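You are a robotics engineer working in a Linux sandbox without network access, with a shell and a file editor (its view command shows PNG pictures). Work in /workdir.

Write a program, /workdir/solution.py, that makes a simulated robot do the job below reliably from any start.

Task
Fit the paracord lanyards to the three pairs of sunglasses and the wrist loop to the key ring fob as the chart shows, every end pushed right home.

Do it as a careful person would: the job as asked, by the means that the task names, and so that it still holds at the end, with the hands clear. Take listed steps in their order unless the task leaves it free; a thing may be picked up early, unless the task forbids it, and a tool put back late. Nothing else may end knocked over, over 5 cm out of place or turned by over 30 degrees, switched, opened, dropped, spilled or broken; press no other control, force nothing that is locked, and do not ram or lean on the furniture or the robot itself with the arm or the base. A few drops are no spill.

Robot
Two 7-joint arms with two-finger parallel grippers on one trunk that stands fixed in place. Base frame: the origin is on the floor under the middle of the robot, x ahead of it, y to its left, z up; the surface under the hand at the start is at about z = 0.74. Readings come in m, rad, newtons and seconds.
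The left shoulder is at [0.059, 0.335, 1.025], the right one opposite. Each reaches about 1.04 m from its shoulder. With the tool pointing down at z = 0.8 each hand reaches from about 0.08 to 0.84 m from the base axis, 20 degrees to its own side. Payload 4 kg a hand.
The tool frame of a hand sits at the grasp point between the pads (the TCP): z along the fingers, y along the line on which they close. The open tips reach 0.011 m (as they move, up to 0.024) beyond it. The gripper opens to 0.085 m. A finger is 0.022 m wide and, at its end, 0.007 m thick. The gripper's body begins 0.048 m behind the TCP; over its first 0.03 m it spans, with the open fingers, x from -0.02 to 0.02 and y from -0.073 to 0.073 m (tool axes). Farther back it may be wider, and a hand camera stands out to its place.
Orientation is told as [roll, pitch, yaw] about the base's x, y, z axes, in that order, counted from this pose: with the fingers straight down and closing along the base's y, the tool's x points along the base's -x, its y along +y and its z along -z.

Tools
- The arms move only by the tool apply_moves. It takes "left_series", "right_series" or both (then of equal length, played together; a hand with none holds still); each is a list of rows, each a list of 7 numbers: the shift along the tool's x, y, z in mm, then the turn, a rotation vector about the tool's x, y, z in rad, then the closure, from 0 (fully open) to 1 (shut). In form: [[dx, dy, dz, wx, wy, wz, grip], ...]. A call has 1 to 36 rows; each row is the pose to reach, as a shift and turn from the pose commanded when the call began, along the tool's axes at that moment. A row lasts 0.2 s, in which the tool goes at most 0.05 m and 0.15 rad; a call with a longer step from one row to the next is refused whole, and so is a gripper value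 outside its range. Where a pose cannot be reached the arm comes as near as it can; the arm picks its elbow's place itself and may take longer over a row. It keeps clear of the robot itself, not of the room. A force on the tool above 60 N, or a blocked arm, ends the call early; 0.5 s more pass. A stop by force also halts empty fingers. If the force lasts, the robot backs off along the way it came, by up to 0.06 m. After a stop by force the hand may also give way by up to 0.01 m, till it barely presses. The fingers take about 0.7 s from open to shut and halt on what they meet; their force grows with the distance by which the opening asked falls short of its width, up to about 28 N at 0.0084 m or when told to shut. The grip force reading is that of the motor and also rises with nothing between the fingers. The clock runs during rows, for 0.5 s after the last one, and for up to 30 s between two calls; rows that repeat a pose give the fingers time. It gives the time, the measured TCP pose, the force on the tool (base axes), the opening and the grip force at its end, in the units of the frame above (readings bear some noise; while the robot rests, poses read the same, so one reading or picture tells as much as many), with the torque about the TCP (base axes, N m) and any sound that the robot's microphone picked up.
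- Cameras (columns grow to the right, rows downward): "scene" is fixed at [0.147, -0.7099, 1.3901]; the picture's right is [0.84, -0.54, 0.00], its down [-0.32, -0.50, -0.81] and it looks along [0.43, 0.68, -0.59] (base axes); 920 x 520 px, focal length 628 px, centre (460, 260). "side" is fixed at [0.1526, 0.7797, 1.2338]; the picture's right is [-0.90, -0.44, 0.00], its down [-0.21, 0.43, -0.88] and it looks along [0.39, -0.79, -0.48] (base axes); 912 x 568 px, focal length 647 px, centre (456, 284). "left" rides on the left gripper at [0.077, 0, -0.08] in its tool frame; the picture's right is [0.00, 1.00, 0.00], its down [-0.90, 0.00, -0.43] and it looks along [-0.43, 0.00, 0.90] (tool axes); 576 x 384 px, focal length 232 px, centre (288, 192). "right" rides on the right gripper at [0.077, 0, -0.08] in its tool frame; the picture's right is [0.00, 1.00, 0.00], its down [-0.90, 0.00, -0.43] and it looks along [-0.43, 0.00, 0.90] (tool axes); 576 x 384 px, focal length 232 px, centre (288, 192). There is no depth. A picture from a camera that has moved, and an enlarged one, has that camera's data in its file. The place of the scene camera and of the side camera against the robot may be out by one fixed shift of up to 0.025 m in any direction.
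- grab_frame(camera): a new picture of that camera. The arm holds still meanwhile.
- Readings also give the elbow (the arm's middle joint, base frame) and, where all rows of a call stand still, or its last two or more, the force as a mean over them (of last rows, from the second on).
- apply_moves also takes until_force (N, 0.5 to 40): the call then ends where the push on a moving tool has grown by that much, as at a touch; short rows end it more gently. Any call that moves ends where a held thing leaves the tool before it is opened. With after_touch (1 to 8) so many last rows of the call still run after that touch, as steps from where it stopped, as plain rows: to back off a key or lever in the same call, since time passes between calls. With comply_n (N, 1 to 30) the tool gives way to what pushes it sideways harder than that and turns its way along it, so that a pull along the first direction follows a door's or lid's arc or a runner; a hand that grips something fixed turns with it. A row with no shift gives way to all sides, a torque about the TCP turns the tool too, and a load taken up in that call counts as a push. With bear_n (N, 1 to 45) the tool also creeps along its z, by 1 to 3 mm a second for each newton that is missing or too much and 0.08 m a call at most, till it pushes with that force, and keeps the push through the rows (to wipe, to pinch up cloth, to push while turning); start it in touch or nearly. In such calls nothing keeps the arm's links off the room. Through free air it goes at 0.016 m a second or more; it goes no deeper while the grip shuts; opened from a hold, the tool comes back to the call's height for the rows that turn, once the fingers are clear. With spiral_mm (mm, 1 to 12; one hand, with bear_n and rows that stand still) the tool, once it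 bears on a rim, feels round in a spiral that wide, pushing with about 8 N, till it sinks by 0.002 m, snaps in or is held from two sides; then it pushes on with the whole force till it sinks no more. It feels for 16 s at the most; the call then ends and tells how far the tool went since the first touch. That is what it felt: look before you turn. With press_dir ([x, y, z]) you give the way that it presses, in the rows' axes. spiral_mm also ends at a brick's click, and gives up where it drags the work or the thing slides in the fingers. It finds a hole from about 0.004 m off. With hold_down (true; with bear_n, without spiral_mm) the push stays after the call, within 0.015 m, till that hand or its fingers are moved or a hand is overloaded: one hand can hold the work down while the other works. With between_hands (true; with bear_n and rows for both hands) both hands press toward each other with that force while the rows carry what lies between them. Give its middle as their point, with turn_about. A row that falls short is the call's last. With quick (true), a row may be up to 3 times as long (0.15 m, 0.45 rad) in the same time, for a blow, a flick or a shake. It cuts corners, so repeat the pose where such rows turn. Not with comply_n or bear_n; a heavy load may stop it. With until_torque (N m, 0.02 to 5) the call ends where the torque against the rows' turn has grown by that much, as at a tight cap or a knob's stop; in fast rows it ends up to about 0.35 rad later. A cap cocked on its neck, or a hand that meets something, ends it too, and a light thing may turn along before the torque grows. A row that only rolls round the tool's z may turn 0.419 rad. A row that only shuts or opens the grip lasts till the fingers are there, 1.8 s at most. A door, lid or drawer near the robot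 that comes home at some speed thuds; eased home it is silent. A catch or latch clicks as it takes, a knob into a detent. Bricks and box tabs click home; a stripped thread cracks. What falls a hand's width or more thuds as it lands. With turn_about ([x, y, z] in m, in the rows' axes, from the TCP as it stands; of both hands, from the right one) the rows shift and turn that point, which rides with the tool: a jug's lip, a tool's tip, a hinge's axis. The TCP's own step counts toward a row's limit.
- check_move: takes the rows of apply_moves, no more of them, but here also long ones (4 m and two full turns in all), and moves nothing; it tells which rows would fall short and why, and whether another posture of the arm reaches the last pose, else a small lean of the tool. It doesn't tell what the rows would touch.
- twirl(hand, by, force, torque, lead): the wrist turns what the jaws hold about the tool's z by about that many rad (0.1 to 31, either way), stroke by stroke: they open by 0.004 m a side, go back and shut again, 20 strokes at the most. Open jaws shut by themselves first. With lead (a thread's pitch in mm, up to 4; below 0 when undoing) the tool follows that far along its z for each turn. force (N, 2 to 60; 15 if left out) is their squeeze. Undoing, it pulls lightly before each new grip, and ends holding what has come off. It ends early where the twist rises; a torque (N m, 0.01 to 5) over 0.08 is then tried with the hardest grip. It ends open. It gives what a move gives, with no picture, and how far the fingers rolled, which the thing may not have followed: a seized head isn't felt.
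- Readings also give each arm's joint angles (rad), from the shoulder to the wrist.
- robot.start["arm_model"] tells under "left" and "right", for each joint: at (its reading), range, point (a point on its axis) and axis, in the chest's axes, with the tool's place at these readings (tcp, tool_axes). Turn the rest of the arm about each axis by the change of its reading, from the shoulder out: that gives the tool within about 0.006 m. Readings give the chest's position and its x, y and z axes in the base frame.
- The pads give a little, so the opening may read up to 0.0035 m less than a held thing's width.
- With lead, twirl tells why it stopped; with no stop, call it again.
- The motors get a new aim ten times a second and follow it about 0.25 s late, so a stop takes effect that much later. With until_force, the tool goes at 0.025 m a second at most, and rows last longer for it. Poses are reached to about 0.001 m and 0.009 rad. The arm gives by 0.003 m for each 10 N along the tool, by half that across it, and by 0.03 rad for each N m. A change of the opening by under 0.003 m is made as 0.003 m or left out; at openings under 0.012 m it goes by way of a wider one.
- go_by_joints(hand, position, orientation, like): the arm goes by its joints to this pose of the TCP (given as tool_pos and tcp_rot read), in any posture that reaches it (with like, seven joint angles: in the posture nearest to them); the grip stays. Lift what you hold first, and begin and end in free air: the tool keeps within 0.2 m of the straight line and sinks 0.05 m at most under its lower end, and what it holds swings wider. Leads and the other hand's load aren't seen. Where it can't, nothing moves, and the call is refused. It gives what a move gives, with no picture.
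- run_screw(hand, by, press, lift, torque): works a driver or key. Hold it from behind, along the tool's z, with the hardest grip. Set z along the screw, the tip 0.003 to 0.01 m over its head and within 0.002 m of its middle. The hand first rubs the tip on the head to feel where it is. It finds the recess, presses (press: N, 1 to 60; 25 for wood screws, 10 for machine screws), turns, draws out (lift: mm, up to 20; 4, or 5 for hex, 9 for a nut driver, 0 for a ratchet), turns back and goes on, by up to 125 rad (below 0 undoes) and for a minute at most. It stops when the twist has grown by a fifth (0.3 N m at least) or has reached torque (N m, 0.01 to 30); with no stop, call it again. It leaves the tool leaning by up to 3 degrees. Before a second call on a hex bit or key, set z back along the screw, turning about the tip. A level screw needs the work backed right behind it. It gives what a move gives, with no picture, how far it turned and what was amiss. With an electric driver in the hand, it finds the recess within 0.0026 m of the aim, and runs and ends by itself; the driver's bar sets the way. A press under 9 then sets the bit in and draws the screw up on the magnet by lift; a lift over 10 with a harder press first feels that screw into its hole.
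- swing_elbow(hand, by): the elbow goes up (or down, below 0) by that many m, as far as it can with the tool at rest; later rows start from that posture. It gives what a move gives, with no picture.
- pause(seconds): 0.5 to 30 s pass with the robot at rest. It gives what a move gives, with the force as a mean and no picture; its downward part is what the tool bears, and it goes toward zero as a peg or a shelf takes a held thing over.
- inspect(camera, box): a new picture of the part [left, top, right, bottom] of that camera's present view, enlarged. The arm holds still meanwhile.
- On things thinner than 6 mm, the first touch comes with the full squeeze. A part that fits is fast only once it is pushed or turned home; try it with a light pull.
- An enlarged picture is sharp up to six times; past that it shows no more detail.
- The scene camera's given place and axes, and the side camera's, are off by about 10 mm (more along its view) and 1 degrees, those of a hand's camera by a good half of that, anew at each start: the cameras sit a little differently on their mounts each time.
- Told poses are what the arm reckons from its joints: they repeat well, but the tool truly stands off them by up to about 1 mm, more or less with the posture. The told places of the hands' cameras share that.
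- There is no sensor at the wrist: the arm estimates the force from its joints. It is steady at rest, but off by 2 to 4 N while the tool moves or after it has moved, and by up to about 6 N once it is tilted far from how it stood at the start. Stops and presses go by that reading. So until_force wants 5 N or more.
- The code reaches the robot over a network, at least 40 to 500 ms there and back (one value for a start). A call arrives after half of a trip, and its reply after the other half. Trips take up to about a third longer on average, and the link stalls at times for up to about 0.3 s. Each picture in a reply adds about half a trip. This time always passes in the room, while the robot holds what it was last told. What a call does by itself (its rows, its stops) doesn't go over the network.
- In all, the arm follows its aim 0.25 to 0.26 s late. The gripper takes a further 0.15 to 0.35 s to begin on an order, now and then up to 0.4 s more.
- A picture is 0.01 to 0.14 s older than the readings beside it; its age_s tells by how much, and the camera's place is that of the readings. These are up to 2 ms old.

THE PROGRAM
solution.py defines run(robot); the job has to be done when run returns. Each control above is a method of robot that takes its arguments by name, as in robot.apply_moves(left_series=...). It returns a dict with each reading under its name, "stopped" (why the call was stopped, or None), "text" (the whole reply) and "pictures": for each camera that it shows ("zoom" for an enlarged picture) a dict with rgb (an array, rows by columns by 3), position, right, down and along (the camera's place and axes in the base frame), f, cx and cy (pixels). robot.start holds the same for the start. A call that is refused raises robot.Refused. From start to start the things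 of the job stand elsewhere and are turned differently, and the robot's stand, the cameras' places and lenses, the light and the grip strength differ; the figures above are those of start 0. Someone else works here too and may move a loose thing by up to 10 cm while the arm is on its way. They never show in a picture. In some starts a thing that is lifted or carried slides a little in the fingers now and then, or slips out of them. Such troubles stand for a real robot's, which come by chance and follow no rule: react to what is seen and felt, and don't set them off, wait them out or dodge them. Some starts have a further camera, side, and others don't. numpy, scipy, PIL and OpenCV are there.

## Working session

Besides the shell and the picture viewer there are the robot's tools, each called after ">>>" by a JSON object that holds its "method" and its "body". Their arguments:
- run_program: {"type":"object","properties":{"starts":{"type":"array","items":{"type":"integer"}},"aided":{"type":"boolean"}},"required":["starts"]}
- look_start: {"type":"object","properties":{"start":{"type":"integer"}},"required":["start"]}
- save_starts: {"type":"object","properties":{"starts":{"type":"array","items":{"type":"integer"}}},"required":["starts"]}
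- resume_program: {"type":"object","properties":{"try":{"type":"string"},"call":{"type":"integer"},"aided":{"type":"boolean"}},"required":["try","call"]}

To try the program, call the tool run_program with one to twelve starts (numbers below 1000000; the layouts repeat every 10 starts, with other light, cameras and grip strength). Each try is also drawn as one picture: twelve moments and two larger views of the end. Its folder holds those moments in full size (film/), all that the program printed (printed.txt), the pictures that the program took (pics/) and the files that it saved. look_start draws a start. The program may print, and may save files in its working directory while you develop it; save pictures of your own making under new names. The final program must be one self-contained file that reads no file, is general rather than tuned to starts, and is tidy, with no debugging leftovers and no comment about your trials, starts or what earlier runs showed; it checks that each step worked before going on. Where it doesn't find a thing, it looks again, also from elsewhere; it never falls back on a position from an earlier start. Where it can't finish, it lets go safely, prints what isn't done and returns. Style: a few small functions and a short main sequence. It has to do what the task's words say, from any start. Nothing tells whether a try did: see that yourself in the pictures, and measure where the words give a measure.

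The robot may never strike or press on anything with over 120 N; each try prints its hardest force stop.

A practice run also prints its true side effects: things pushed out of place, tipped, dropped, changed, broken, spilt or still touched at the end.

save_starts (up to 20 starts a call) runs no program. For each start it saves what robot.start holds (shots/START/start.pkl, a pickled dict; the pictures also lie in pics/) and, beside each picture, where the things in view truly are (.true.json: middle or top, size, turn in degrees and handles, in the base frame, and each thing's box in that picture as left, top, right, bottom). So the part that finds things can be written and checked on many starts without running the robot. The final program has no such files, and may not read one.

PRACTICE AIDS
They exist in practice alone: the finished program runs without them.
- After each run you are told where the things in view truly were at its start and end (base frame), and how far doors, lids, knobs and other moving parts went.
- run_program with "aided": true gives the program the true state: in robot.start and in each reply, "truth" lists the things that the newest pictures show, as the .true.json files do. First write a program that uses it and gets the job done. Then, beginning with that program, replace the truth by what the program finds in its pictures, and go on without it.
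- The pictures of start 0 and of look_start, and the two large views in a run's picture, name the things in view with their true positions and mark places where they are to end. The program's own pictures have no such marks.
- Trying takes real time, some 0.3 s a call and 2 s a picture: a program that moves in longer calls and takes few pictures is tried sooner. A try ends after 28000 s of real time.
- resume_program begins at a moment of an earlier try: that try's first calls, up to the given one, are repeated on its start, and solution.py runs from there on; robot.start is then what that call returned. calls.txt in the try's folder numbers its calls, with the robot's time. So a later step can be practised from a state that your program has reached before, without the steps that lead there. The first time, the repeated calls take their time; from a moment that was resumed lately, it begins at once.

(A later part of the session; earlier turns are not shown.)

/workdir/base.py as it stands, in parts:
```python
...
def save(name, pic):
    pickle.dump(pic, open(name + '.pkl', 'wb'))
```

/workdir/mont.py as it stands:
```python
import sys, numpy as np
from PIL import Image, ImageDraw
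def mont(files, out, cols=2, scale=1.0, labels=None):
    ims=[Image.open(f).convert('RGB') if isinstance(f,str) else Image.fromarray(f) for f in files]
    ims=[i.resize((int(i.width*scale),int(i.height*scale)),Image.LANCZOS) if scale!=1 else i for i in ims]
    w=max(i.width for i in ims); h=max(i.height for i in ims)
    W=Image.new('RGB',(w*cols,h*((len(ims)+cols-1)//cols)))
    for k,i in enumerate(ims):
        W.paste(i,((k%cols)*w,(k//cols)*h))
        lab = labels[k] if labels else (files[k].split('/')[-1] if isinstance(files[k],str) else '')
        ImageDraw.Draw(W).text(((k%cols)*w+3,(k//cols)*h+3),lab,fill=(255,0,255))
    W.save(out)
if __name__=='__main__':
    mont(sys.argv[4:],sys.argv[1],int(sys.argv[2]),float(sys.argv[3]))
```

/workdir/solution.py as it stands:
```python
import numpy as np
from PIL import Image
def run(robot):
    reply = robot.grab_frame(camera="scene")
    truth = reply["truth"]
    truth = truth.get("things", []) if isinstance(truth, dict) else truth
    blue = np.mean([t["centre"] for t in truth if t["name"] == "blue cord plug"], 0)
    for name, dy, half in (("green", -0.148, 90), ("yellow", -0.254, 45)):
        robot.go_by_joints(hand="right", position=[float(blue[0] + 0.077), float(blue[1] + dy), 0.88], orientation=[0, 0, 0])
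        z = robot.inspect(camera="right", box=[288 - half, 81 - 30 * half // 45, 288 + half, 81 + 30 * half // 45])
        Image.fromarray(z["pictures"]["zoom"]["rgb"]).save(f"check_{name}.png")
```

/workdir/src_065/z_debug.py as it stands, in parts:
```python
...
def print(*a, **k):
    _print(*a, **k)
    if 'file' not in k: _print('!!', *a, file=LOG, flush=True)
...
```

View /workdir/v/m.png

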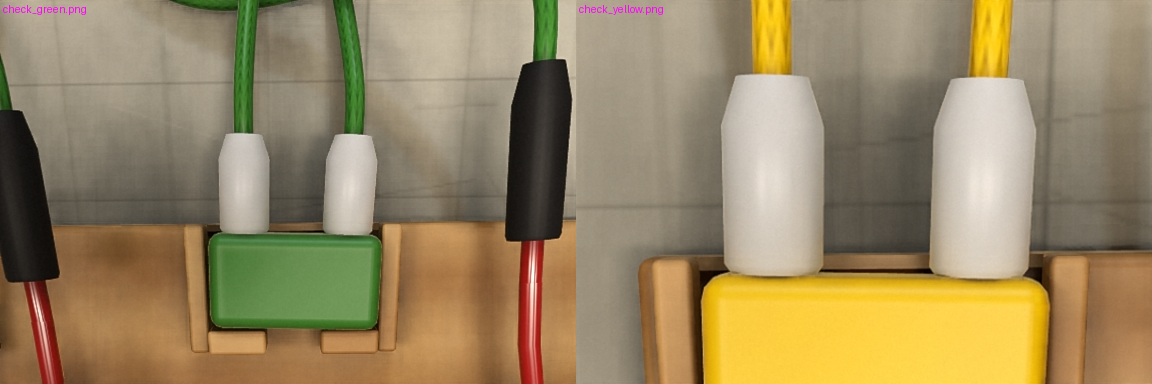

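>>> {"method": "resume_program", "body": {"try": "071_start271", "call": 482, "aided": true}}

```text
start 271: the program ran to its end; ended at 856 s after 5 calls; force stops 0; side effects: none; picture: runs/074_start271/film.png
truly, at the start (base frame, m): orange lanyard cord middle [0.554, 0.288, 0.743]; orange cord sleeve middle [0.705, 0.282, 0.746], turned -91.0 degrees; orange cord plug middle [0.405, 0.29, 0.746], turned -91.0 degrees; orange lanyard cord middle [0.659, 0.164, 0.744]; orange cord plug middle [0.52, 0.182, 0.746], turned -103.0 degrees; orange cord sleeve middle [0.795, 0.132, 0.746], turned -96.0 degrees; blue lanyard cord middle [0.554, 0.239, 0.743]; blue cord sleeve middle [0.704, 0.25, 0.746], turned -86.0 degrees; blue cord plug middle [0.405, 0.231, 0.746], turned -86.0 degrees; blue lanyard cord middle [0.641, 0.154, 0.743]; blue cord plug middle [0.493, 0.147, 0.746], turned -88.0 degrees; blue cord sleeve middle [0.791, 0.16, 0.746], turned -87.0 degrees; green lanyard cord middle [0.701, -0.418, 0.746]; green cord sleeve middle [0.799, -0.378, 0.746], turned -91.0 degrees; green cord plug middle [0.707, -0.406, 0.747], turned 25.0 degrees; green lanyard cord middle [0.551, -0.406, 0.743]
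truly, at the end (base frame, m): orange lanyard cord middle [0.446, 0.102, 0.752]; orange cord sleeve middle [0.518, 0.12, 0.779], turned 70.0 degrees; orange cord plug middle [0.521, 0.073, 0.76], turned 91.0 degrees; orange lanyard cord middle [0.453, 0.037, 0.751]; orange cord plug middle [0.521, 0.048, 0.76], turned 91.0 degrees; orange cord sleeve middle [0.512, 0.008, 0.78], turned -101.0 degrees; blue lanyard cord middle [0.448, -0.099, 0.752]; blue cord sleeve middle [0.512, -0.139, 0.78], turned -93.0 degrees; blue cord plug middle [0.521, -0.1, 0.76], turned -55.0 degrees; blue lanyard cord middle [0.458, -0.032, 0.752]; blue cord plug middle [0.521, -0.075, 0.76], turned -89.0 degrees; blue cord sleeve middle [0.518, -0.028, 0.779], turned -93.0 degrees; green lanyard cord middle [0.448, -0.267, 0.753]; green cord sleeve middle [0.52, -0.296, 0.779], turned -86.0 degrees; green cord plug middle [0.521, -0.246, 0.76], turned -91.0 degrees; green lanyard cord middle [0.455, -0.218, 0.751]
```

>>> {"method": "resume_program", "body": {"try": "071_start272", "call": 448, "aided": true}}

```text
start 272: the program ran to its end; ended at 812 s after 5 calls; force stops 0; side effects: none; picture: runs/075_start272/film.png
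truly, at the start (base frame, m): orange lanyard cord middle [0.556, 0.392, 0.743]; orange cord sleeve middle [0.707, 0.383, 0.746], turned -92.0 degrees; orange cord plug middle [0.407, 0.395, 0.746], turned -92.0 degrees; orange lanyard cord middle [0.633, 0.244, 0.743]; orange cord plug middle [0.484, 0.246, 0.746], turned -91.0 degrees; orange cord sleeve middle [0.784, 0.241, 0.746], turned -91.0 degrees; blue lanyard cord middle [0.555, 0.335, 0.743]; blue cord sleeve middle [0.704, 0.313, 0.746], turned -99.0 degrees; blue cord plug middle [0.408, 0.359, 0.746], turned -99.0 degrees; blue lanyard cord middle [0.623, 0.275, 0.743]; blue cord plug middle [0.474, 0.274, 0.746], turned -90.0 degrees; blue cord sleeve middle [0.773, 0.275, 0.746], turned -90.0 degrees; green lanyard cord middle [0.599, -0.287, 0.743]; green cord sleeve middle [0.75, -0.294, 0.746], turned -93.0 degrees; green cord plug middle [0.45, -0.279, 0.746], turned -93.0 degrees; green lanyard cord middle [0.541, -0.315, 0.743]
truly, at the end (base frame, m): orange lanyard cord middle [0.452, 0.211, 0.752]; orange cord sleeve middle [0.526, 0.231, 0.782], turned -165.0 degrees; orange cord plug middle [0.521, 0.173, 0.76], turned 91.0 degrees; orange lanyard cord middle [0.448, 0.141, 0.75]; orange cord plug middle [0.521, 0.148, 0.76], turned 92.0 degrees; orange cord sleeve middle [0.504, 0.121, 0.781], turned -31.0 degrees; blue lanyard cord middle [0.447, 0.055, 0.752]; blue cord sleeve middle [0.519, 0.073, 0.779], turned -87.0 degrees; blue cord plug middle [0.521, 0.025, 0.76], turned 91.0 degrees; blue lanyard cord middle [0.454, -0.008, 0.751]; blue cord plug middle [0.521, 0.0, 0.76], turned 91.0 degrees; blue cord sleeve middle [0.511, -0.039, 0.78], turned -98.0 degrees; green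 lanyard cord middle [0.45, -0.1, 0.751]; green cord sleeve middle [0.51, -0.085, 0.78], turned 87.0 degrees; green cord plug middle [0.521, -0.122, 0.76], turned 89.0 degrees; green lanyard cord middle [0.448, -0.179, 0.752]
```

>>> {"method": "resume_program", "body": {"try": "071_start273", "call": 446, "aided": true}}

```text
start 273: the program ran to its end; ended at 783 s after 5 calls; force stops 0; side effects: none; picture: runs/076_start273/film.png
truly, at the start (base frame, m): orange lanyard cord middle [0.601, 0.336, 0.743]; orange cord sleeve middle [0.749, 0.344, 0.746], turned -95.0 degrees; orange cord plug middle [0.453, 0.329, 0.746], turned -86.0 degrees; orange lanyard cord middle [0.502, 0.382, 0.743]; orange cord plug middle [0.353, 0.384, 0.746], turned -91.0 degrees; orange cord sleeve middle [0.652, 0.379, 0.746], turned -90.0 degrees; blue lanyard cord middle [0.536, 0.358, 0.744]; blue cord sleeve middle [0.658, 0.403, 0.749], turned 4.0 degrees; blue cord plug middle [0.389, 0.349, 0.746], turned -78.0 degrees; blue lanyard cord middle [0.538, 0.291, 0.743]; blue cord plug middle [0.389, 0.292, 0.746], turned -90.0 degrees; blue cord sleeve middle [0.688, 0.289, 0.746], turned -90.0 degrees; green lanyard cord middle [0.515, -0.248, 0.743]; green cord sleeve middle [0.665, -0.257, 0.746], turned -94.0 degrees; green cord plug middle [0.366, -0.237, 0.746], turned -94.0 degrees; green lanyard cord middle [0.641, -0.292, 0.743]
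truly, at the end (base frame, m): orange lanyard cord middle [0.397, 0.249, 0.751]; orange cord sleeve middle [0.469, 0.271, 0.779], turned -92.0 degrees; orange cord plug middle [0.471, 0.223, 0.76], turned 91.0 degrees; orange lanyard cord middle [0.393, 0.175, 0.752]; orange cord plug middle [0.471, 0.197, 0.76], turned 62.0 degrees; orange cord sleeve middle [0.461, 0.159, 0.78], turned -94.0 degrees; blue lanyard cord middle [0.395, 0.101, 0.752]; blue cord sleeve middle [0.466, 0.121, 0.78], turned 86.0 degrees; blue cord plug middle [0.471, 0.075, 0.76], turned 91.0 degrees; blue lanyard cord middle [0.403, 0.036, 0.751]; blue cord plug middle [0.471, 0.05, 0.76], turned 92.0 degrees; blue cord sleeve middle [0.465, 0.009, 0.779], turned 108.0 degrees; green lanyard cord middle [0.403, -0.068, 0.75]; green cord sleeve middle [0.46, -0.035, 0.78], turned -36.0 degrees; green cord plug middle [0.471, -0.072, 0.76], turned 89.0 degrees; green lanyard cord middle [0.396, -0.123, 0.754]
```

>>> {"method": "resume_program", "body": {"try": "071_start274", "call": 479, "aided": true}}

```text
start 274: the program ran to its end; ended at 838 s after 5 calls; force stops 0; side effects: none; picture: runs/077_start274/film.png
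truly, at the start (base frame, m): orange lanyard cord middle [0.493, 0.44, 0.744]; orange cord sleeve middle [0.606, 0.458, 0.746], turned 156.0 degrees; orange cord plug middle [0.403, 0.444, 0.746], turned 163.0 degrees; orange lanyard cord middle [0.439, 0.433, 0.744]; orange cord plug middle [0.393, 0.414, 0.746], turned 3.0 degrees; orange cord sleeve middle [0.454, 0.326, 0.746], turned -145.0 degrees; blue lanyard cord middle [0.593, 0.395, 0.743]; blue cord sleeve middle [0.722, 0.448, 0.746], turned -74.0 degrees; blue cord plug middle [0.458, 0.352, 0.746], turned -65.0 degrees; blue lanyard cord middle [0.527, 0.294, 0.743]; blue cord plug middle [0.378, 0.292, 0.746], turned -90.0 degrees; blue cord sleeve middle [0.678, 0.293, 0.746], turned -90.0 degrees; green lanyard cord middle [0.45, -0.228, 0.743]; green cord sleeve middle [0.598, -0.257, 0.746], turned -101.0 degrees; green cord plug middle [0.304, -0.199, 0.746], turned -101.0 degrees; green lanyard cord middle [0.523, -0.299, 0.743]
truly, at the end (base frame, m): orange lanyard cord middle [0.347, 0.247, 0.752]; orange cord sleeve middle [0.42, 0.272, 0.779], turned 86.0 degrees; orange cord plug middle [0.421, 0.223, 0.76], turned 90.0 degrees; orange lanyard cord middle [0.343, 0.176, 0.752]; orange cord plug middle [0.421, 0.198, 0.76], turned 90.0 degrees; orange cord sleeve middle [0.41, 0.161, 0.78], turned 89.0 degrees; blue lanyard cord middle [0.346, 0.105, 0.752]; blue cord sleeve middle [0.419, 0.123, 0.779], turned -95.0 degrees; blue cord plug middle [0.421, 0.075, 0.76], turned 92.0 degrees; blue lanyard cord middle [0.351, 0.04, 0.751]; blue cord plug middle [0.421, 0.049, 0.76], turned 92.0 degrees; blue cord sleeve middle [0.411, 0.011, 0.78], turned 93.0 degrees; green lanyard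 cord middle [0.354, -0.06, 0.751]; green cord sleeve middle [0.416, -0.028, 0.78], turned 88.0 degrees; green cord plug middle [0.421, -0.072, 0.76], turned 88.0 degrees; green lanyard cord middle [0.354, -0.13, 0.753]
```

>>> {"method": "resume_program", "body": {"try": "071_start275", "call": 509, "aided": true}}

```text
start 275: the program ran to its end; ended at 877 s after 5 calls; force stops 0; side effects: none; picture: runs/078_start275/film.png
truly, at the start (base frame, m): orange lanyard cord middle [0.685, 0.345, 0.743]; orange cord sleeve middle [0.836, 0.35, 0.746], turned -87.0 degrees; orange cord plug middle [0.537, 0.335, 0.746], turned -87.0 degrees; orange lanyard cord middle [0.768, 0.278, 0.743]; orange cord plug middle [0.621, 0.303, 0.746], turned -100.0 degrees; orange cord sleeve middle [0.916, 0.25, 0.746], turned -100.0 degrees; blue lanyard cord middle [0.699, 0.242, 0.743]; blue cord sleeve middle [0.85, 0.243, 0.746], turned -90.0 degrees; blue cord plug middle [0.55, 0.244, 0.746], turned -90.0 degrees; blue lanyard cord middle [0.672, 0.202, 0.743]; blue cord plug middle [0.524, 0.213, 0.746], turned -94.0 degrees; blue cord sleeve middle [0.822, 0.19, 0.746], turned -94.0 degrees; green lanyard cord middle [0.84, -0.351, 0.744]; green cord sleeve middle [0.883, -0.44, 0.746], turned -107.0 degrees; green cord plug middle [0.932, -0.297, 0.746], turned 84.0 degrees; green lanyard cord middle [0.691, -0.366, 0.743]
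truly, at the end (base frame, m): orange lanyard cord middle [0.548, 0.152, 0.753]; orange cord sleeve middle [0.621, 0.177, 0.78], turned -85.0 degrees; orange cord plug middle [0.621, 0.123, 0.76], turned 91.0 degrees; orange lanyard cord middle [0.551, 0.091, 0.75]; orange cord plug middle [0.621, 0.098, 0.76], turned 91.0 degrees; orange cord sleeve middle [0.605, 0.066, 0.78], turned 74.0 degrees; blue lanyard cord middle [0.546, 0.003, 0.752]; blue cord sleeve middle [0.618, 0.021, 0.78], turned 77.0 degrees; blue cord plug middle [0.621, -0.025, 0.76], turned 91.0 degrees; blue lanyard cord middle [0.553, -0.059, 0.751]; blue cord plug middle [0.621, -0.05, 0.76], turned 91.0 degrees; blue cord sleeve middle [0.613, -0.09, 0.78], turned 95.0 degrees; green lanyard cord middle [0.548, -0.206, 0.754]; green cord sleeve middle [0.618, -0.243, 0.779], turned -89.0 degrees; green cord plug middle [0.621, -0.196, 0.76], turned 95.0 degrees; green lanyard cord middle [0.547, -0.158, 0.751]
```

>>> {"method": "resume_program", "body": {"try": "071_start276", "call": 459, "aided": true}}

```text
start 276: the program ran to its end; ended at 804 s after 5 calls; force stops 0; side effects: none; picture: runs/079_start276/film.png
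truly, at the start (base frame, m): orange lanyard cord middle [0.736, 0.337, 0.743]; orange cord sleeve middle [0.887, 0.333, 0.746], turned -91.0 degrees; orange cord plug middle [0.587, 0.337, 0.746], turned -91.0 degrees; orange lanyard cord middle [0.665, 0.404, 0.743]; orange cord plug middle [0.516, 0.402, 0.746], turned -90.0 degrees; orange cord sleeve middle [0.815, 0.404, 0.746], turned -90.0 degrees; blue lanyard cord middle [0.612, 0.379, 0.743]; blue cord sleeve middle [0.762, 0.365, 0.746], turned -96.0 degrees; blue cord plug middle [0.464, 0.395, 0.746], turned -96.0 degrees; blue lanyard cord middle [0.67, 0.311, 0.743]; blue cord plug middle [0.521, 0.315, 0.746], turned -92.0 degrees; blue cord sleeve middle [0.82, 0.305, 0.746], turned -92.0 degrees; green lanyard cord middle [0.657, -0.299, 0.743]; green cord sleeve middle [0.797, -0.352, 0.746], turned -111.0 degrees; green cord plug middle [0.518, -0.245, 0.746], turned -111.0 degrees; green lanyard cord middle [0.676, -0.301, 0.743]
truly, at the end (base frame, m): orange lanyard cord middle [0.503, 0.188, 0.751]; orange cord sleeve middle [0.56, 0.161, 0.78], turned -120.0 degrees; orange cord plug middle [0.571, 0.198, 0.76], turned 92.0 degrees; orange lanyard cord middle [0.499, 0.234, 0.753]; orange cord plug middle [0.571, 0.223, 0.76], turned 91.0 degrees; orange cord sleeve middle [0.57, 0.272, 0.779], turned -16.0 degrees; blue lanyard cord middle [0.496, 0.104, 0.752]; blue cord sleeve middle [0.568, 0.122, 0.78], turned -62.0 degrees; blue cord plug middle [0.571, 0.075, 0.76], turned 91.0 degrees; blue lanyard cord middle [0.504, 0.04, 0.75]; blue cord plug middle [0.571, 0.05, 0.76], turned 92.0 degrees; blue cord sleeve middle [0.562, 0.011, 0.78], turned -116.0 degrees; green lanyard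 cord middle [0.5, -0.054, 0.751]; green cord sleeve middle [0.562, -0.032, 0.78], turned 90.0 degrees; green cord plug middle [0.571, -0.071, 0.76], turned 89.0 degrees; green lanyard cord middle [0.496, -0.117, 0.752]
```

>>> {"method": "resume_program", "body": {"try": "071_start277", "call": 509, "aided": true}}

```text
start 277: the program ran to its end; ended at 899 s after 5 calls; force stops 0; side effects: none; picture: runs/080_start277/film.png
truly, at the start (base frame, m): orange lanyard cord middle [0.682, 0.334, 0.743]; orange cord sleeve middle [0.833, 0.334, 0.746], turned -89.0 degrees; orange cord plug middle [0.533, 0.329, 0.746], turned -89.0 degrees; orange lanyard cord middle [0.717, 0.269, 0.743]; orange cord plug middle [0.568, 0.27, 0.746], turned -91.0 degrees; orange cord sleeve middle [0.867, 0.266, 0.746], turned -91.0 degrees; blue lanyard cord middle [0.668, 0.249, 0.743]; blue cord sleeve middle [0.818, 0.25, 0.746], turned -90.0 degrees; blue cord plug middle [0.519, 0.25, 0.746], turned -90.0 degrees; blue lanyard cord middle [0.682, 0.204, 0.743]; blue cord plug middle [0.533, 0.208, 0.746], turned -92.0 degrees; blue cord sleeve middle [0.833, 0.198, 0.746], turned -92.0 degrees; green lanyard cord middle [0.707, -0.33, 0.743]; green cord sleeve middle [0.858, -0.332, 0.746], turned -91.0 degrees; green cord plug middle [0.558, -0.327, 0.746], turned -91.0 degrees; green lanyard cord middle [0.641, -0.428, 0.743]
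truly, at the end (base frame, m): orange lanyard cord middle [0.547, 0.145, 0.752]; orange cord sleeve middle [0.619, 0.171, 0.779], turned 72.0 degrees; orange cord plug middle [0.621, 0.123, 0.76], turned 91.0 degrees; orange lanyard cord middle [0.551, 0.079, 0.751]; orange cord plug middle [0.621, 0.098, 0.76], turned 91.0 degrees; orange cord sleeve middle [0.611, 0.059, 0.78], turned -119.0 degrees; blue lanyard cord middle [0.545, 0.001, 0.752]; blue cord sleeve middle [0.618, 0.021, 0.78], turned -86.0 degrees; blue cord plug middle [0.621, -0.025, 0.76], turned 91.0 degrees; blue lanyard cord middle [0.554, -0.063, 0.751]; blue cord plug middle [0.621, -0.05, 0.76], turned 91.0 degrees; blue cord sleeve middle [0.613, -0.091, 0.78], turned -119.0 degrees; green lanyard cord middle [0.552, -0.175, 0.751]; green cord sleeve middle [0.607, -0.138, 0.78], turned 16.0 degrees; green cord plug middle [0.621, -0.171, 0.76], turned 88.0 degrees; green lanyard cord middle [0.556, -0.246, 0.751]
```

>>> {"method": "resume_program", "body": {"try": "071_start278", "call": 434, "aided": true}}

```text
start 278: the program ran to its end; ended at 852 s after 5 calls; force stops 0; side effects: none; picture: runs/081_start278/film.png
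truly, at the start (base frame, m): orange lanyard cord middle [0.692, 0.412, 0.748]; orange cord sleeve middle [0.794, 0.306, 0.749], turned 22.0 degrees; orange cord plug middle [0.566, 0.485, 0.746], turned -100.0 degrees; orange lanyard cord middle [0.773, 0.462, 0.743]; orange cord plug middle [0.627, 0.45, 0.746], turned -85.0 degrees; orange cord sleeve middle [0.918, 0.483, 0.746], turned -84.0 degrees; blue lanyard cord middle [0.645, 0.422, 0.743]; blue cord sleeve middle [0.795, 0.413, 0.746], turned -94.0 degrees; blue cord plug middle [0.496, 0.434, 0.746], turned -94.0 degrees; blue lanyard cord middle [0.73, 0.377, 0.743]; blue cord plug middle [0.581, 0.377, 0.746], turned -91.0 degrees; blue cord sleeve middle [0.88, 0.374, 0.746], turned -91.0 degrees; green lanyard cord middle [0.678, -0.19, 0.743]; green cord sleeve middle [0.829, -0.195, 0.746], turned -92.0 degrees; green cord plug middle [0.53, -0.183, 0.746], turned -92.0 degrees; green lanyard cord middle [0.708, -0.266, 0.744]
truly, at the end (base frame, m): orange lanyard cord middle [0.555, 0.241, 0.751]; orange cord sleeve middle [0.61, 0.211, 0.78], turned -94.0 degrees; orange cord plug middle [0.621, 0.248, 0.76], turned 92.0 degrees; orange lanyard cord middle [0.548, 0.298, 0.752]; orange cord plug middle [0.621, 0.273, 0.76], turned 91.0 degrees; orange cord sleeve middle [0.62, 0.322, 0.779], turned -90.0 degrees; blue lanyard cord middle [0.546, 0.152, 0.752]; blue cord sleeve middle [0.618, 0.172, 0.779], turned -86.0 degrees; blue cord plug middle [0.621, 0.125, 0.76], turned 91.0 degrees; blue lanyard cord middle [0.555, 0.092, 0.751]; blue cord plug middle [0.621, 0.1, 0.76], turned 92.0 degrees; blue cord sleeve middle [0.612, 0.06, 0.78], turned -83.0 degrees; green lanyard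 cord middle [0.551, 0.002, 0.751]; green cord sleeve middle [0.612, 0.018, 0.78], turned 94.0 degrees; green cord plug middle [0.621, -0.021, 0.76], turned 89.0 degrees; green lanyard cord middle [0.547, -0.072, 0.752]
```

>>> {"method": "resume_program", "body": {"try": "071_start279", "call": 452, "aided": true}}

```text
start 279: the program ran to its end; ended at 876 s after 5 calls; force stops 0; side effects: none; picture: runs/082_start279/film.png
truly, at the start (base frame, m): orange lanyard cord middle [0.603, 0.33, 0.743]; orange cord sleeve middle [0.753, 0.319, 0.746], turned -93.0 degrees; orange cord plug middle [0.454, 0.336, 0.746], turned -93.0 degrees; orange lanyard cord middle [0.624, 0.291, 0.743]; orange cord plug middle [0.475, 0.305, 0.746], turned -96.0 degrees; orange cord sleeve middle [0.773, 0.274, 0.746], turned -96.0 degrees; blue lanyard cord middle [0.667, 0.238, 0.744]; blue cord sleeve middle [0.807, 0.213, 0.746], turned -95.0 degrees; blue cord plug middle [0.531, 0.246, 0.746], turned -89.0 degrees; blue lanyard cord middle [0.61, 0.224, 0.743]; blue cord plug middle [0.462, 0.214, 0.746], turned -87.0 degrees; blue cord sleeve middle [0.759, 0.232, 0.746], turned -85.0 degrees; green lanyard cord middle [0.61, -0.382, 0.747]; green cord sleeve middle [0.697, -0.375, 0.746], turned -82.0 degrees; green cord plug middle [0.505, -0.363, 0.746], turned -94.0 degrees; green lanyard cord middle [0.543, -0.359, 0.743]
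truly, at the end (base frame, m): orange lanyard cord middle [0.446, 0.149, 0.752]; orange cord sleeve middle [0.519, 0.171, 0.78], turned -77.0 degrees; orange cord plug middle [0.521, 0.123, 0.76], turned 91.0 degrees; orange lanyard cord middle [0.454, 0.084, 0.751]; orange cord plug middle [0.521, 0.098, 0.76], turned 92.0 degrees; orange cord sleeve middle [0.511, 0.059, 0.78], turned -93.0 degrees; blue lanyard cord middle [0.446, 0.001, 0.752]; blue cord sleeve middle [0.518, 0.022, 0.78], turned -80.0 degrees; blue cord plug middle [0.521, -0.025, 0.76], turned 92.0 degrees; blue lanyard cord middle [0.452, -0.065, 0.751]; blue cord plug middle [0.521, -0.05, 0.76], turned 93.0 degrees; blue cord sleeve middle [0.512, -0.09, 0.78], turned -102.0 degrees; green lanyard cord middle [0.447, -0.213, 0.753]; green cord sleeve middle [0.52, -0.246, 0.779], turned 94.0 degrees; green cord plug middle [0.521, -0.197, 0.76], turned 89.0 degrees; green lanyard cord middle [0.459, -0.171, 0.751]
```

```bash
cd /workdir && cp final_071.py solution.py && md5sum solution.py runs/071_start270/solution.py && python3 - <<'E'
from mont import mont
import glob
f=[];l=[]
for k,s in zip(range(74,83),range(271,280)):
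    for n in ('green','yellow'):
        f.append(f'runs/{k:03d}_start{s}/check_{n}.png'); l.append(f'{s} {n}')
mont(f,'v/m.png',4,0.65,l)
E
```

```text
32cd397444006863397baed31cbbb71a  solution.py
32cd397444006863397baed31cbbb71a  runs/071_start270/solution.py
```

View /workdir/v/m.png

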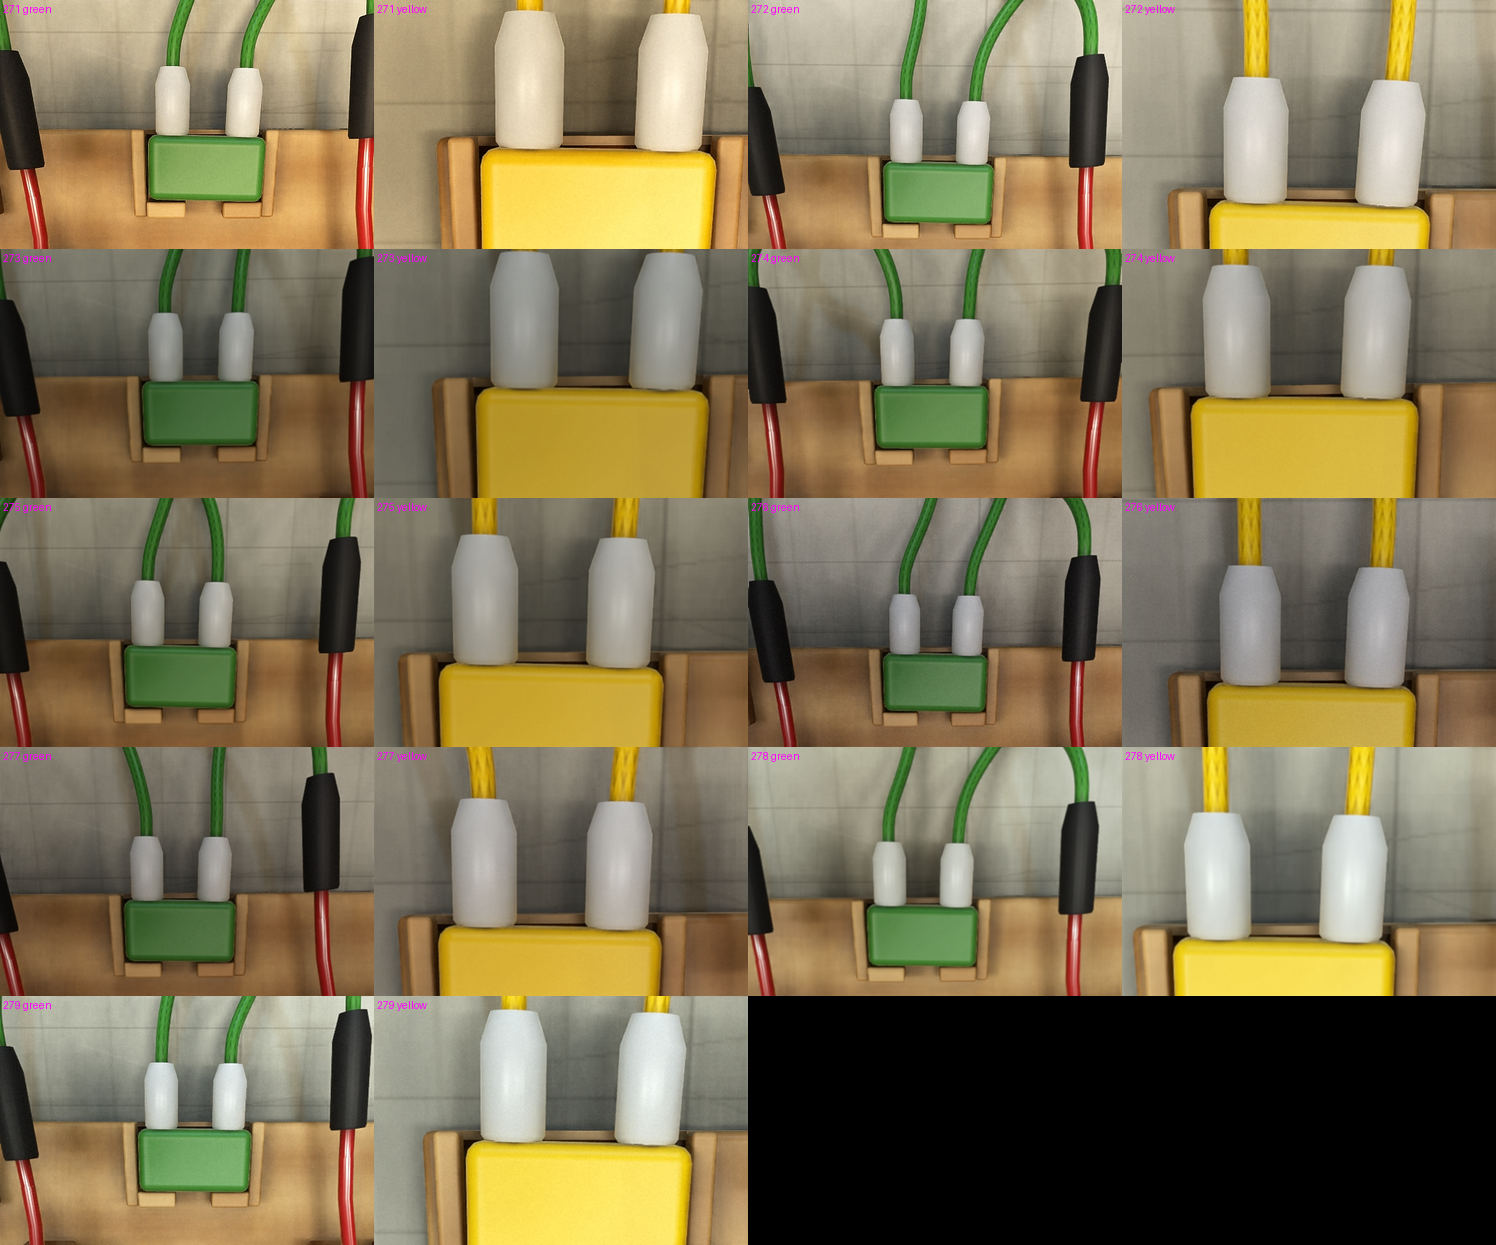

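```bash
cd /workdir && ls runs/071_start272/film runs/071_start277/film; grep -n -B12 -A3 "not between the fingers" solution.py; grep -n "inspect\|grab" runs/071_start277/calls.txt | awk -F: '{print $2}' | awk '$2>600 && $2<800' | tr '\n' ';'; ls runs/071_start277/pics/*.png | awk -F/ '{print $NF}' | tail -50 | tr '\n' ' '; python3 - <<'E'
from PIL import Image
import glob
f=sorted(glob.glob('/workdir/runs/071_start272/film/*.png'))
a=Image.open(f[0]); b=Image.open(f[-1]); print(a.size)
W=Image.new('RGB',(a.width*2,a.height)); W.paste(a,(0,0)); W.paste(b,(a.width,0)); W.save('/workdir/v/m.png')
E
```

```text
runs/071_start272/film:
00_0s.png
01_39s.png
02_66s.png
03_105s.png
04_135s.png
05_200s.png
06_251s.png
07_354s.png
08_440s.png
09_607s.png
10_717s.png
11_806s.png

runs/071_start277/film:
00_0s.png
01_46s.png
02_70s.png
03_106s.png
04_159s.png
05_229s.png
06_287s.png
07_396s.png
08_551s.png
09_721s.png
10_801s.png
11_894s.png
783-    grip = grip_frame(end)
784-    hand.move(grip.at(0, 0, 0.06), hand.pose[5] + wrap(grip.yaw - hand.pose[5]))
785-    if not hand.move(grip.at(0, 0, FINGER - 0.004), step=0.005, rest=1, until_force=8):
786-        raise Trouble(f"something is in the way at the {seen.colour} {seen.kind}")
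787-    hand.take()
788-    check_hold(hand)
789-    hand.failed.pop()
790-    return hand.read("tool_pos")[2] - grip.origin[2]
791-
792-
793-def check_hold(hand):
794-    if abs(hand.read("width") - 2 * RADIUS) > 0.002:
795:        raise Trouble("the end is not between the fingers")
796-
797-
798-def held_shift(hand, socket, height):
--
815-    pinch = min(choices, key=lambda pinch: pinch.cost, default=None)
816-    if not pinch:
817-        raise Trouble("no cord lies where it can be taken")
818-    hand.failed.append(pinch.frame.origin)
819-    place = pinch.frame.origin - FINGER * tool_axes(0, pinch.pitch, pinch.yaw)[:, 2] - RADIUS * UP
820-    hand.travel(place + 0.08 * UP, pinch.yaw, 0, pinch.pitch)
821-    hand.move(place + 0.012 * UP, None, 0, pinch.pitch, step=0.005, until_force=8)
822-    if not hand.reply["stopped"]:
823-        hand.shift(-0.016 * UP, step=0.001, until_force=6)
824-    hand.shift(0.001 * UP)
825-    hand.take()
826-    if not 0.0015 < hand.read("width") < 2 * RADIUS + 0.002:
827:        raise Trouble("the cord is not between the fingers")
828-    hand.failed.pop()
829-    return pinch
830-
342 600.9 s inspect;345 605.4 s inspect;348 612.9 s inspect;359 632.7 s inspect;361 635.9 s inspect;364 639.4 s inspect;367 643.2 s inspect;389 687.4 s inspect;391 690.6 s inspect;394 694.1 s inspect;397 698.6 s inspect;400 706.3 s inspect;414 733.1 s inspect;425 750.7 s inspect;427 753.1 s inspect;429 757.0 s inspect;435 767.3 s inspect;441 779.4 s inspect;443 781.1 s inspect;445 783.2 s inspect;452 797.0 s inspect;295_right.png 298_zoom.png 303_zoom.png 305_zoom.png 308_zoom.png 319_zoom.png 322_zoom.png 324_zoom.png 327_zoom.png 330_zoom.png 333_zoom.png 348_zoom.png 360_zoom.png 362_zoom.png 364_zoom.png 366_zoom.png 368_zoom.png 374_zoom.png 382_zoom.png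 384_zoom.png 387_zoom.png 390_zoom.png 394_zoom.png 405_zoom.png 407_zoom.png 410_zoom.png 413_zoom.png 437_zoom.png 439_zoom.png 442_zoom.png 445_zoom.png 448_zoom.png 463_zoom.png 474_zoom.png 476_zoom.png 478_zoom.png 485_zoom.png 491_zoom.png 493_zoom.png 495_zoom.png 502_zoom.png 504_zoom.png 508_zoom.png 511_zoom.png 514_zoom.png 528_zoom.png 540_zoom.png 542_zoom.png 544_zoom.png 550_zoom.png (640, 400)
```

View /workdir/v/m.png

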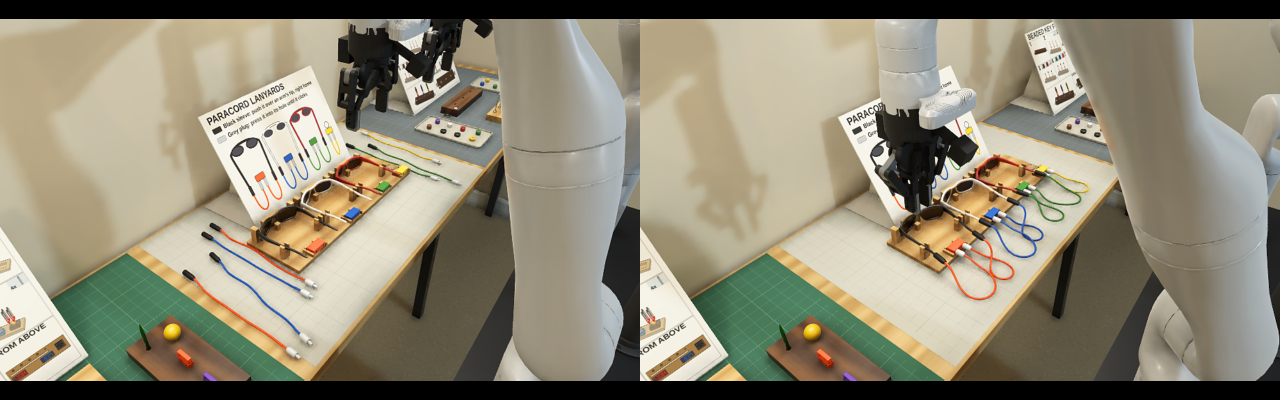

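```bash
cd /workdir && P=runs/071_start277/pics; python3 mont.py v/m.png 4 0.62 $P/{382,384,387,390,394,405,407,410,413,437,439,442,445,448,463,474}_zoom.png; sed -n 345,416p runs/071_start277/calls.txt | awk '{printf "%s %s %s; ",$1,$2,$4}'; grep -n "check_hold" solution.py
```

```text
345 605.4 inspect; 346 610.4 apply_moves; 347 612.7 apply_moves; 348 612.9 inspect; 349 614.2 apply_moves; 350 616.9 apply_moves; 351 618.1 apply_moves; 352 619.4 apply_moves; 353 620.7 apply_moves; 354 621.8 apply_moves; 355 626.5 apply_moves; 356 628.8 apply_moves; 357 630.3 go_by_joints; 358 632.5 apply_moves; 359 632.7 inspect; 360 635.7 apply_moves; 361 635.9 inspect; 362 637.1 apply_moves; 363 639.2 apply_moves; 364 639.4 inspect; 365 641.2 apply_moves; 366 643.1 apply_moves; 367 643.2 inspect; 368 645.7 apply_moves; 369 648.9 apply_moves; 370 652.4 apply_moves; 371 656.6 apply_moves; 372 657.5 apply_moves; 373 658.7 apply_moves; 374 660.4 apply_moves; 375 662.9 apply_moves; 376 664.0 apply_moves; 377 666.4 apply_moves; 378 667.7 apply_moves; 379 669.7 apply_moves; 380 671.6 apply_moves; 381 673.9 apply_moves; 382 675.5 apply_moves; 383 677.6 apply_moves; 384 680.2 apply_moves; 385 681.5 apply_moves; 386 682.7 apply_moves; 387 683.8 apply_moves; 388 687.3 apply_moves; 389 687.4 inspect; 390 690.4 apply_moves; 391 690.6 inspect; 392 691.9 apply_moves; 393 694.0 apply_moves; 394 694.1 inspect; 395 696.0 apply_moves; 396 698.4 apply_moves; 397 698.6 inspect; 398 703.6 apply_moves; 399 706.1 apply_moves; 400 706.3 inspect; 401 707.5 apply_moves; 402 710.1 apply_moves; 403 711.4 apply_moves; 404 712.7 apply_moves; 405 715.0 apply_moves; 406 715.9 apply_moves; 407 720.6 apply_moves; 408 724.1 apply_moves; 409 725.3 apply_moves; 410 727.4 apply_moves; 411 729.2 apply_moves; 412 730.7 apply_moves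; 413 733.0 apply_moves; 414 733.1 inspect; 415 735.5 apply_moves; 416 736.4 apply_moves; 788:    check_hold(hand)
793:def check_hold(hand):
938:    check_hold(hand)
```

View /workdir/v/m.png

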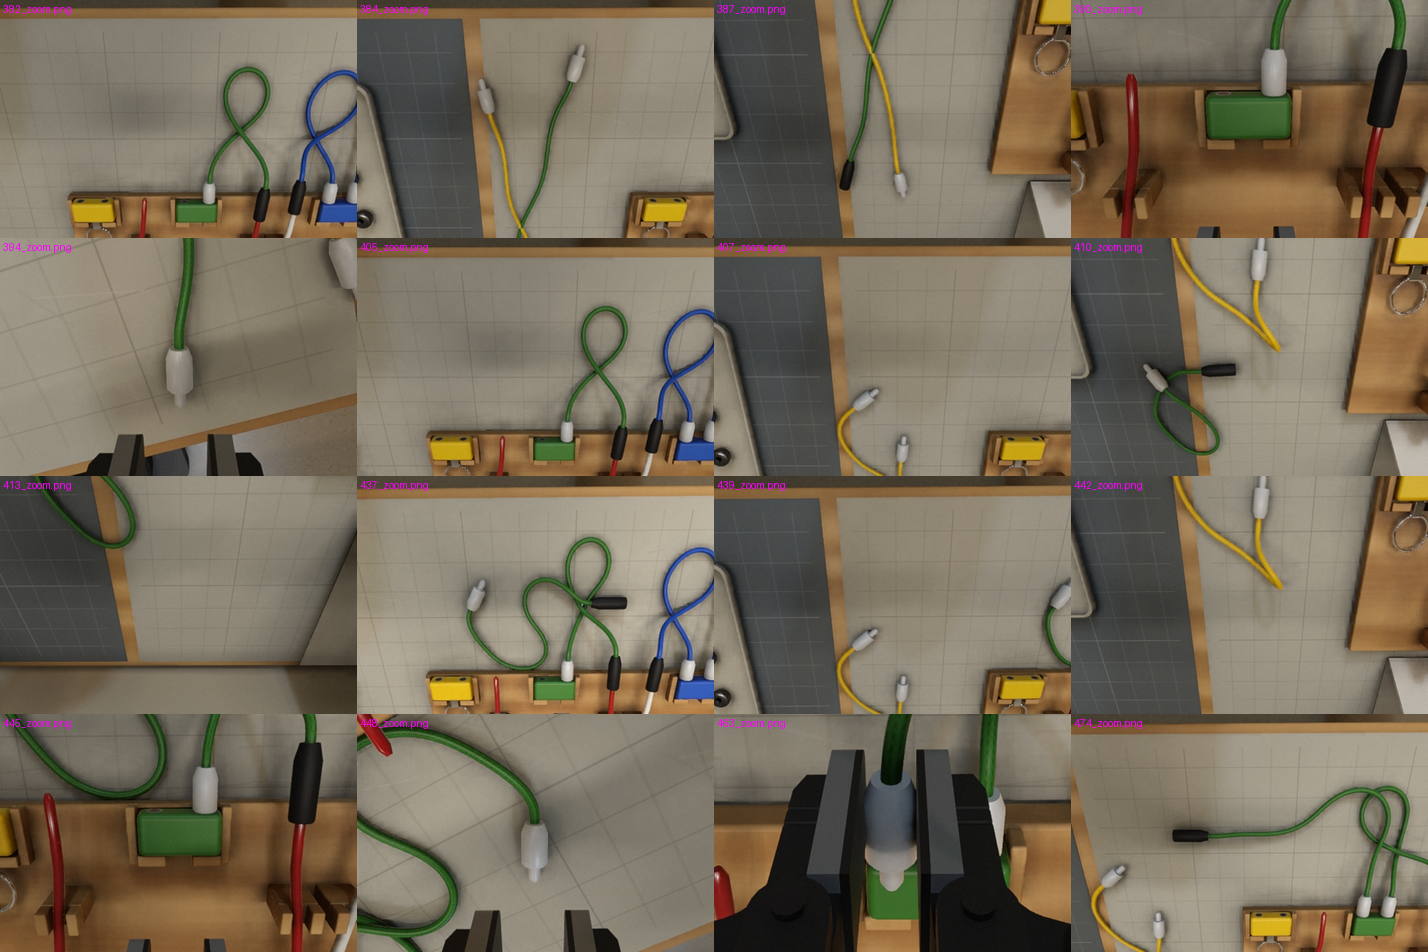

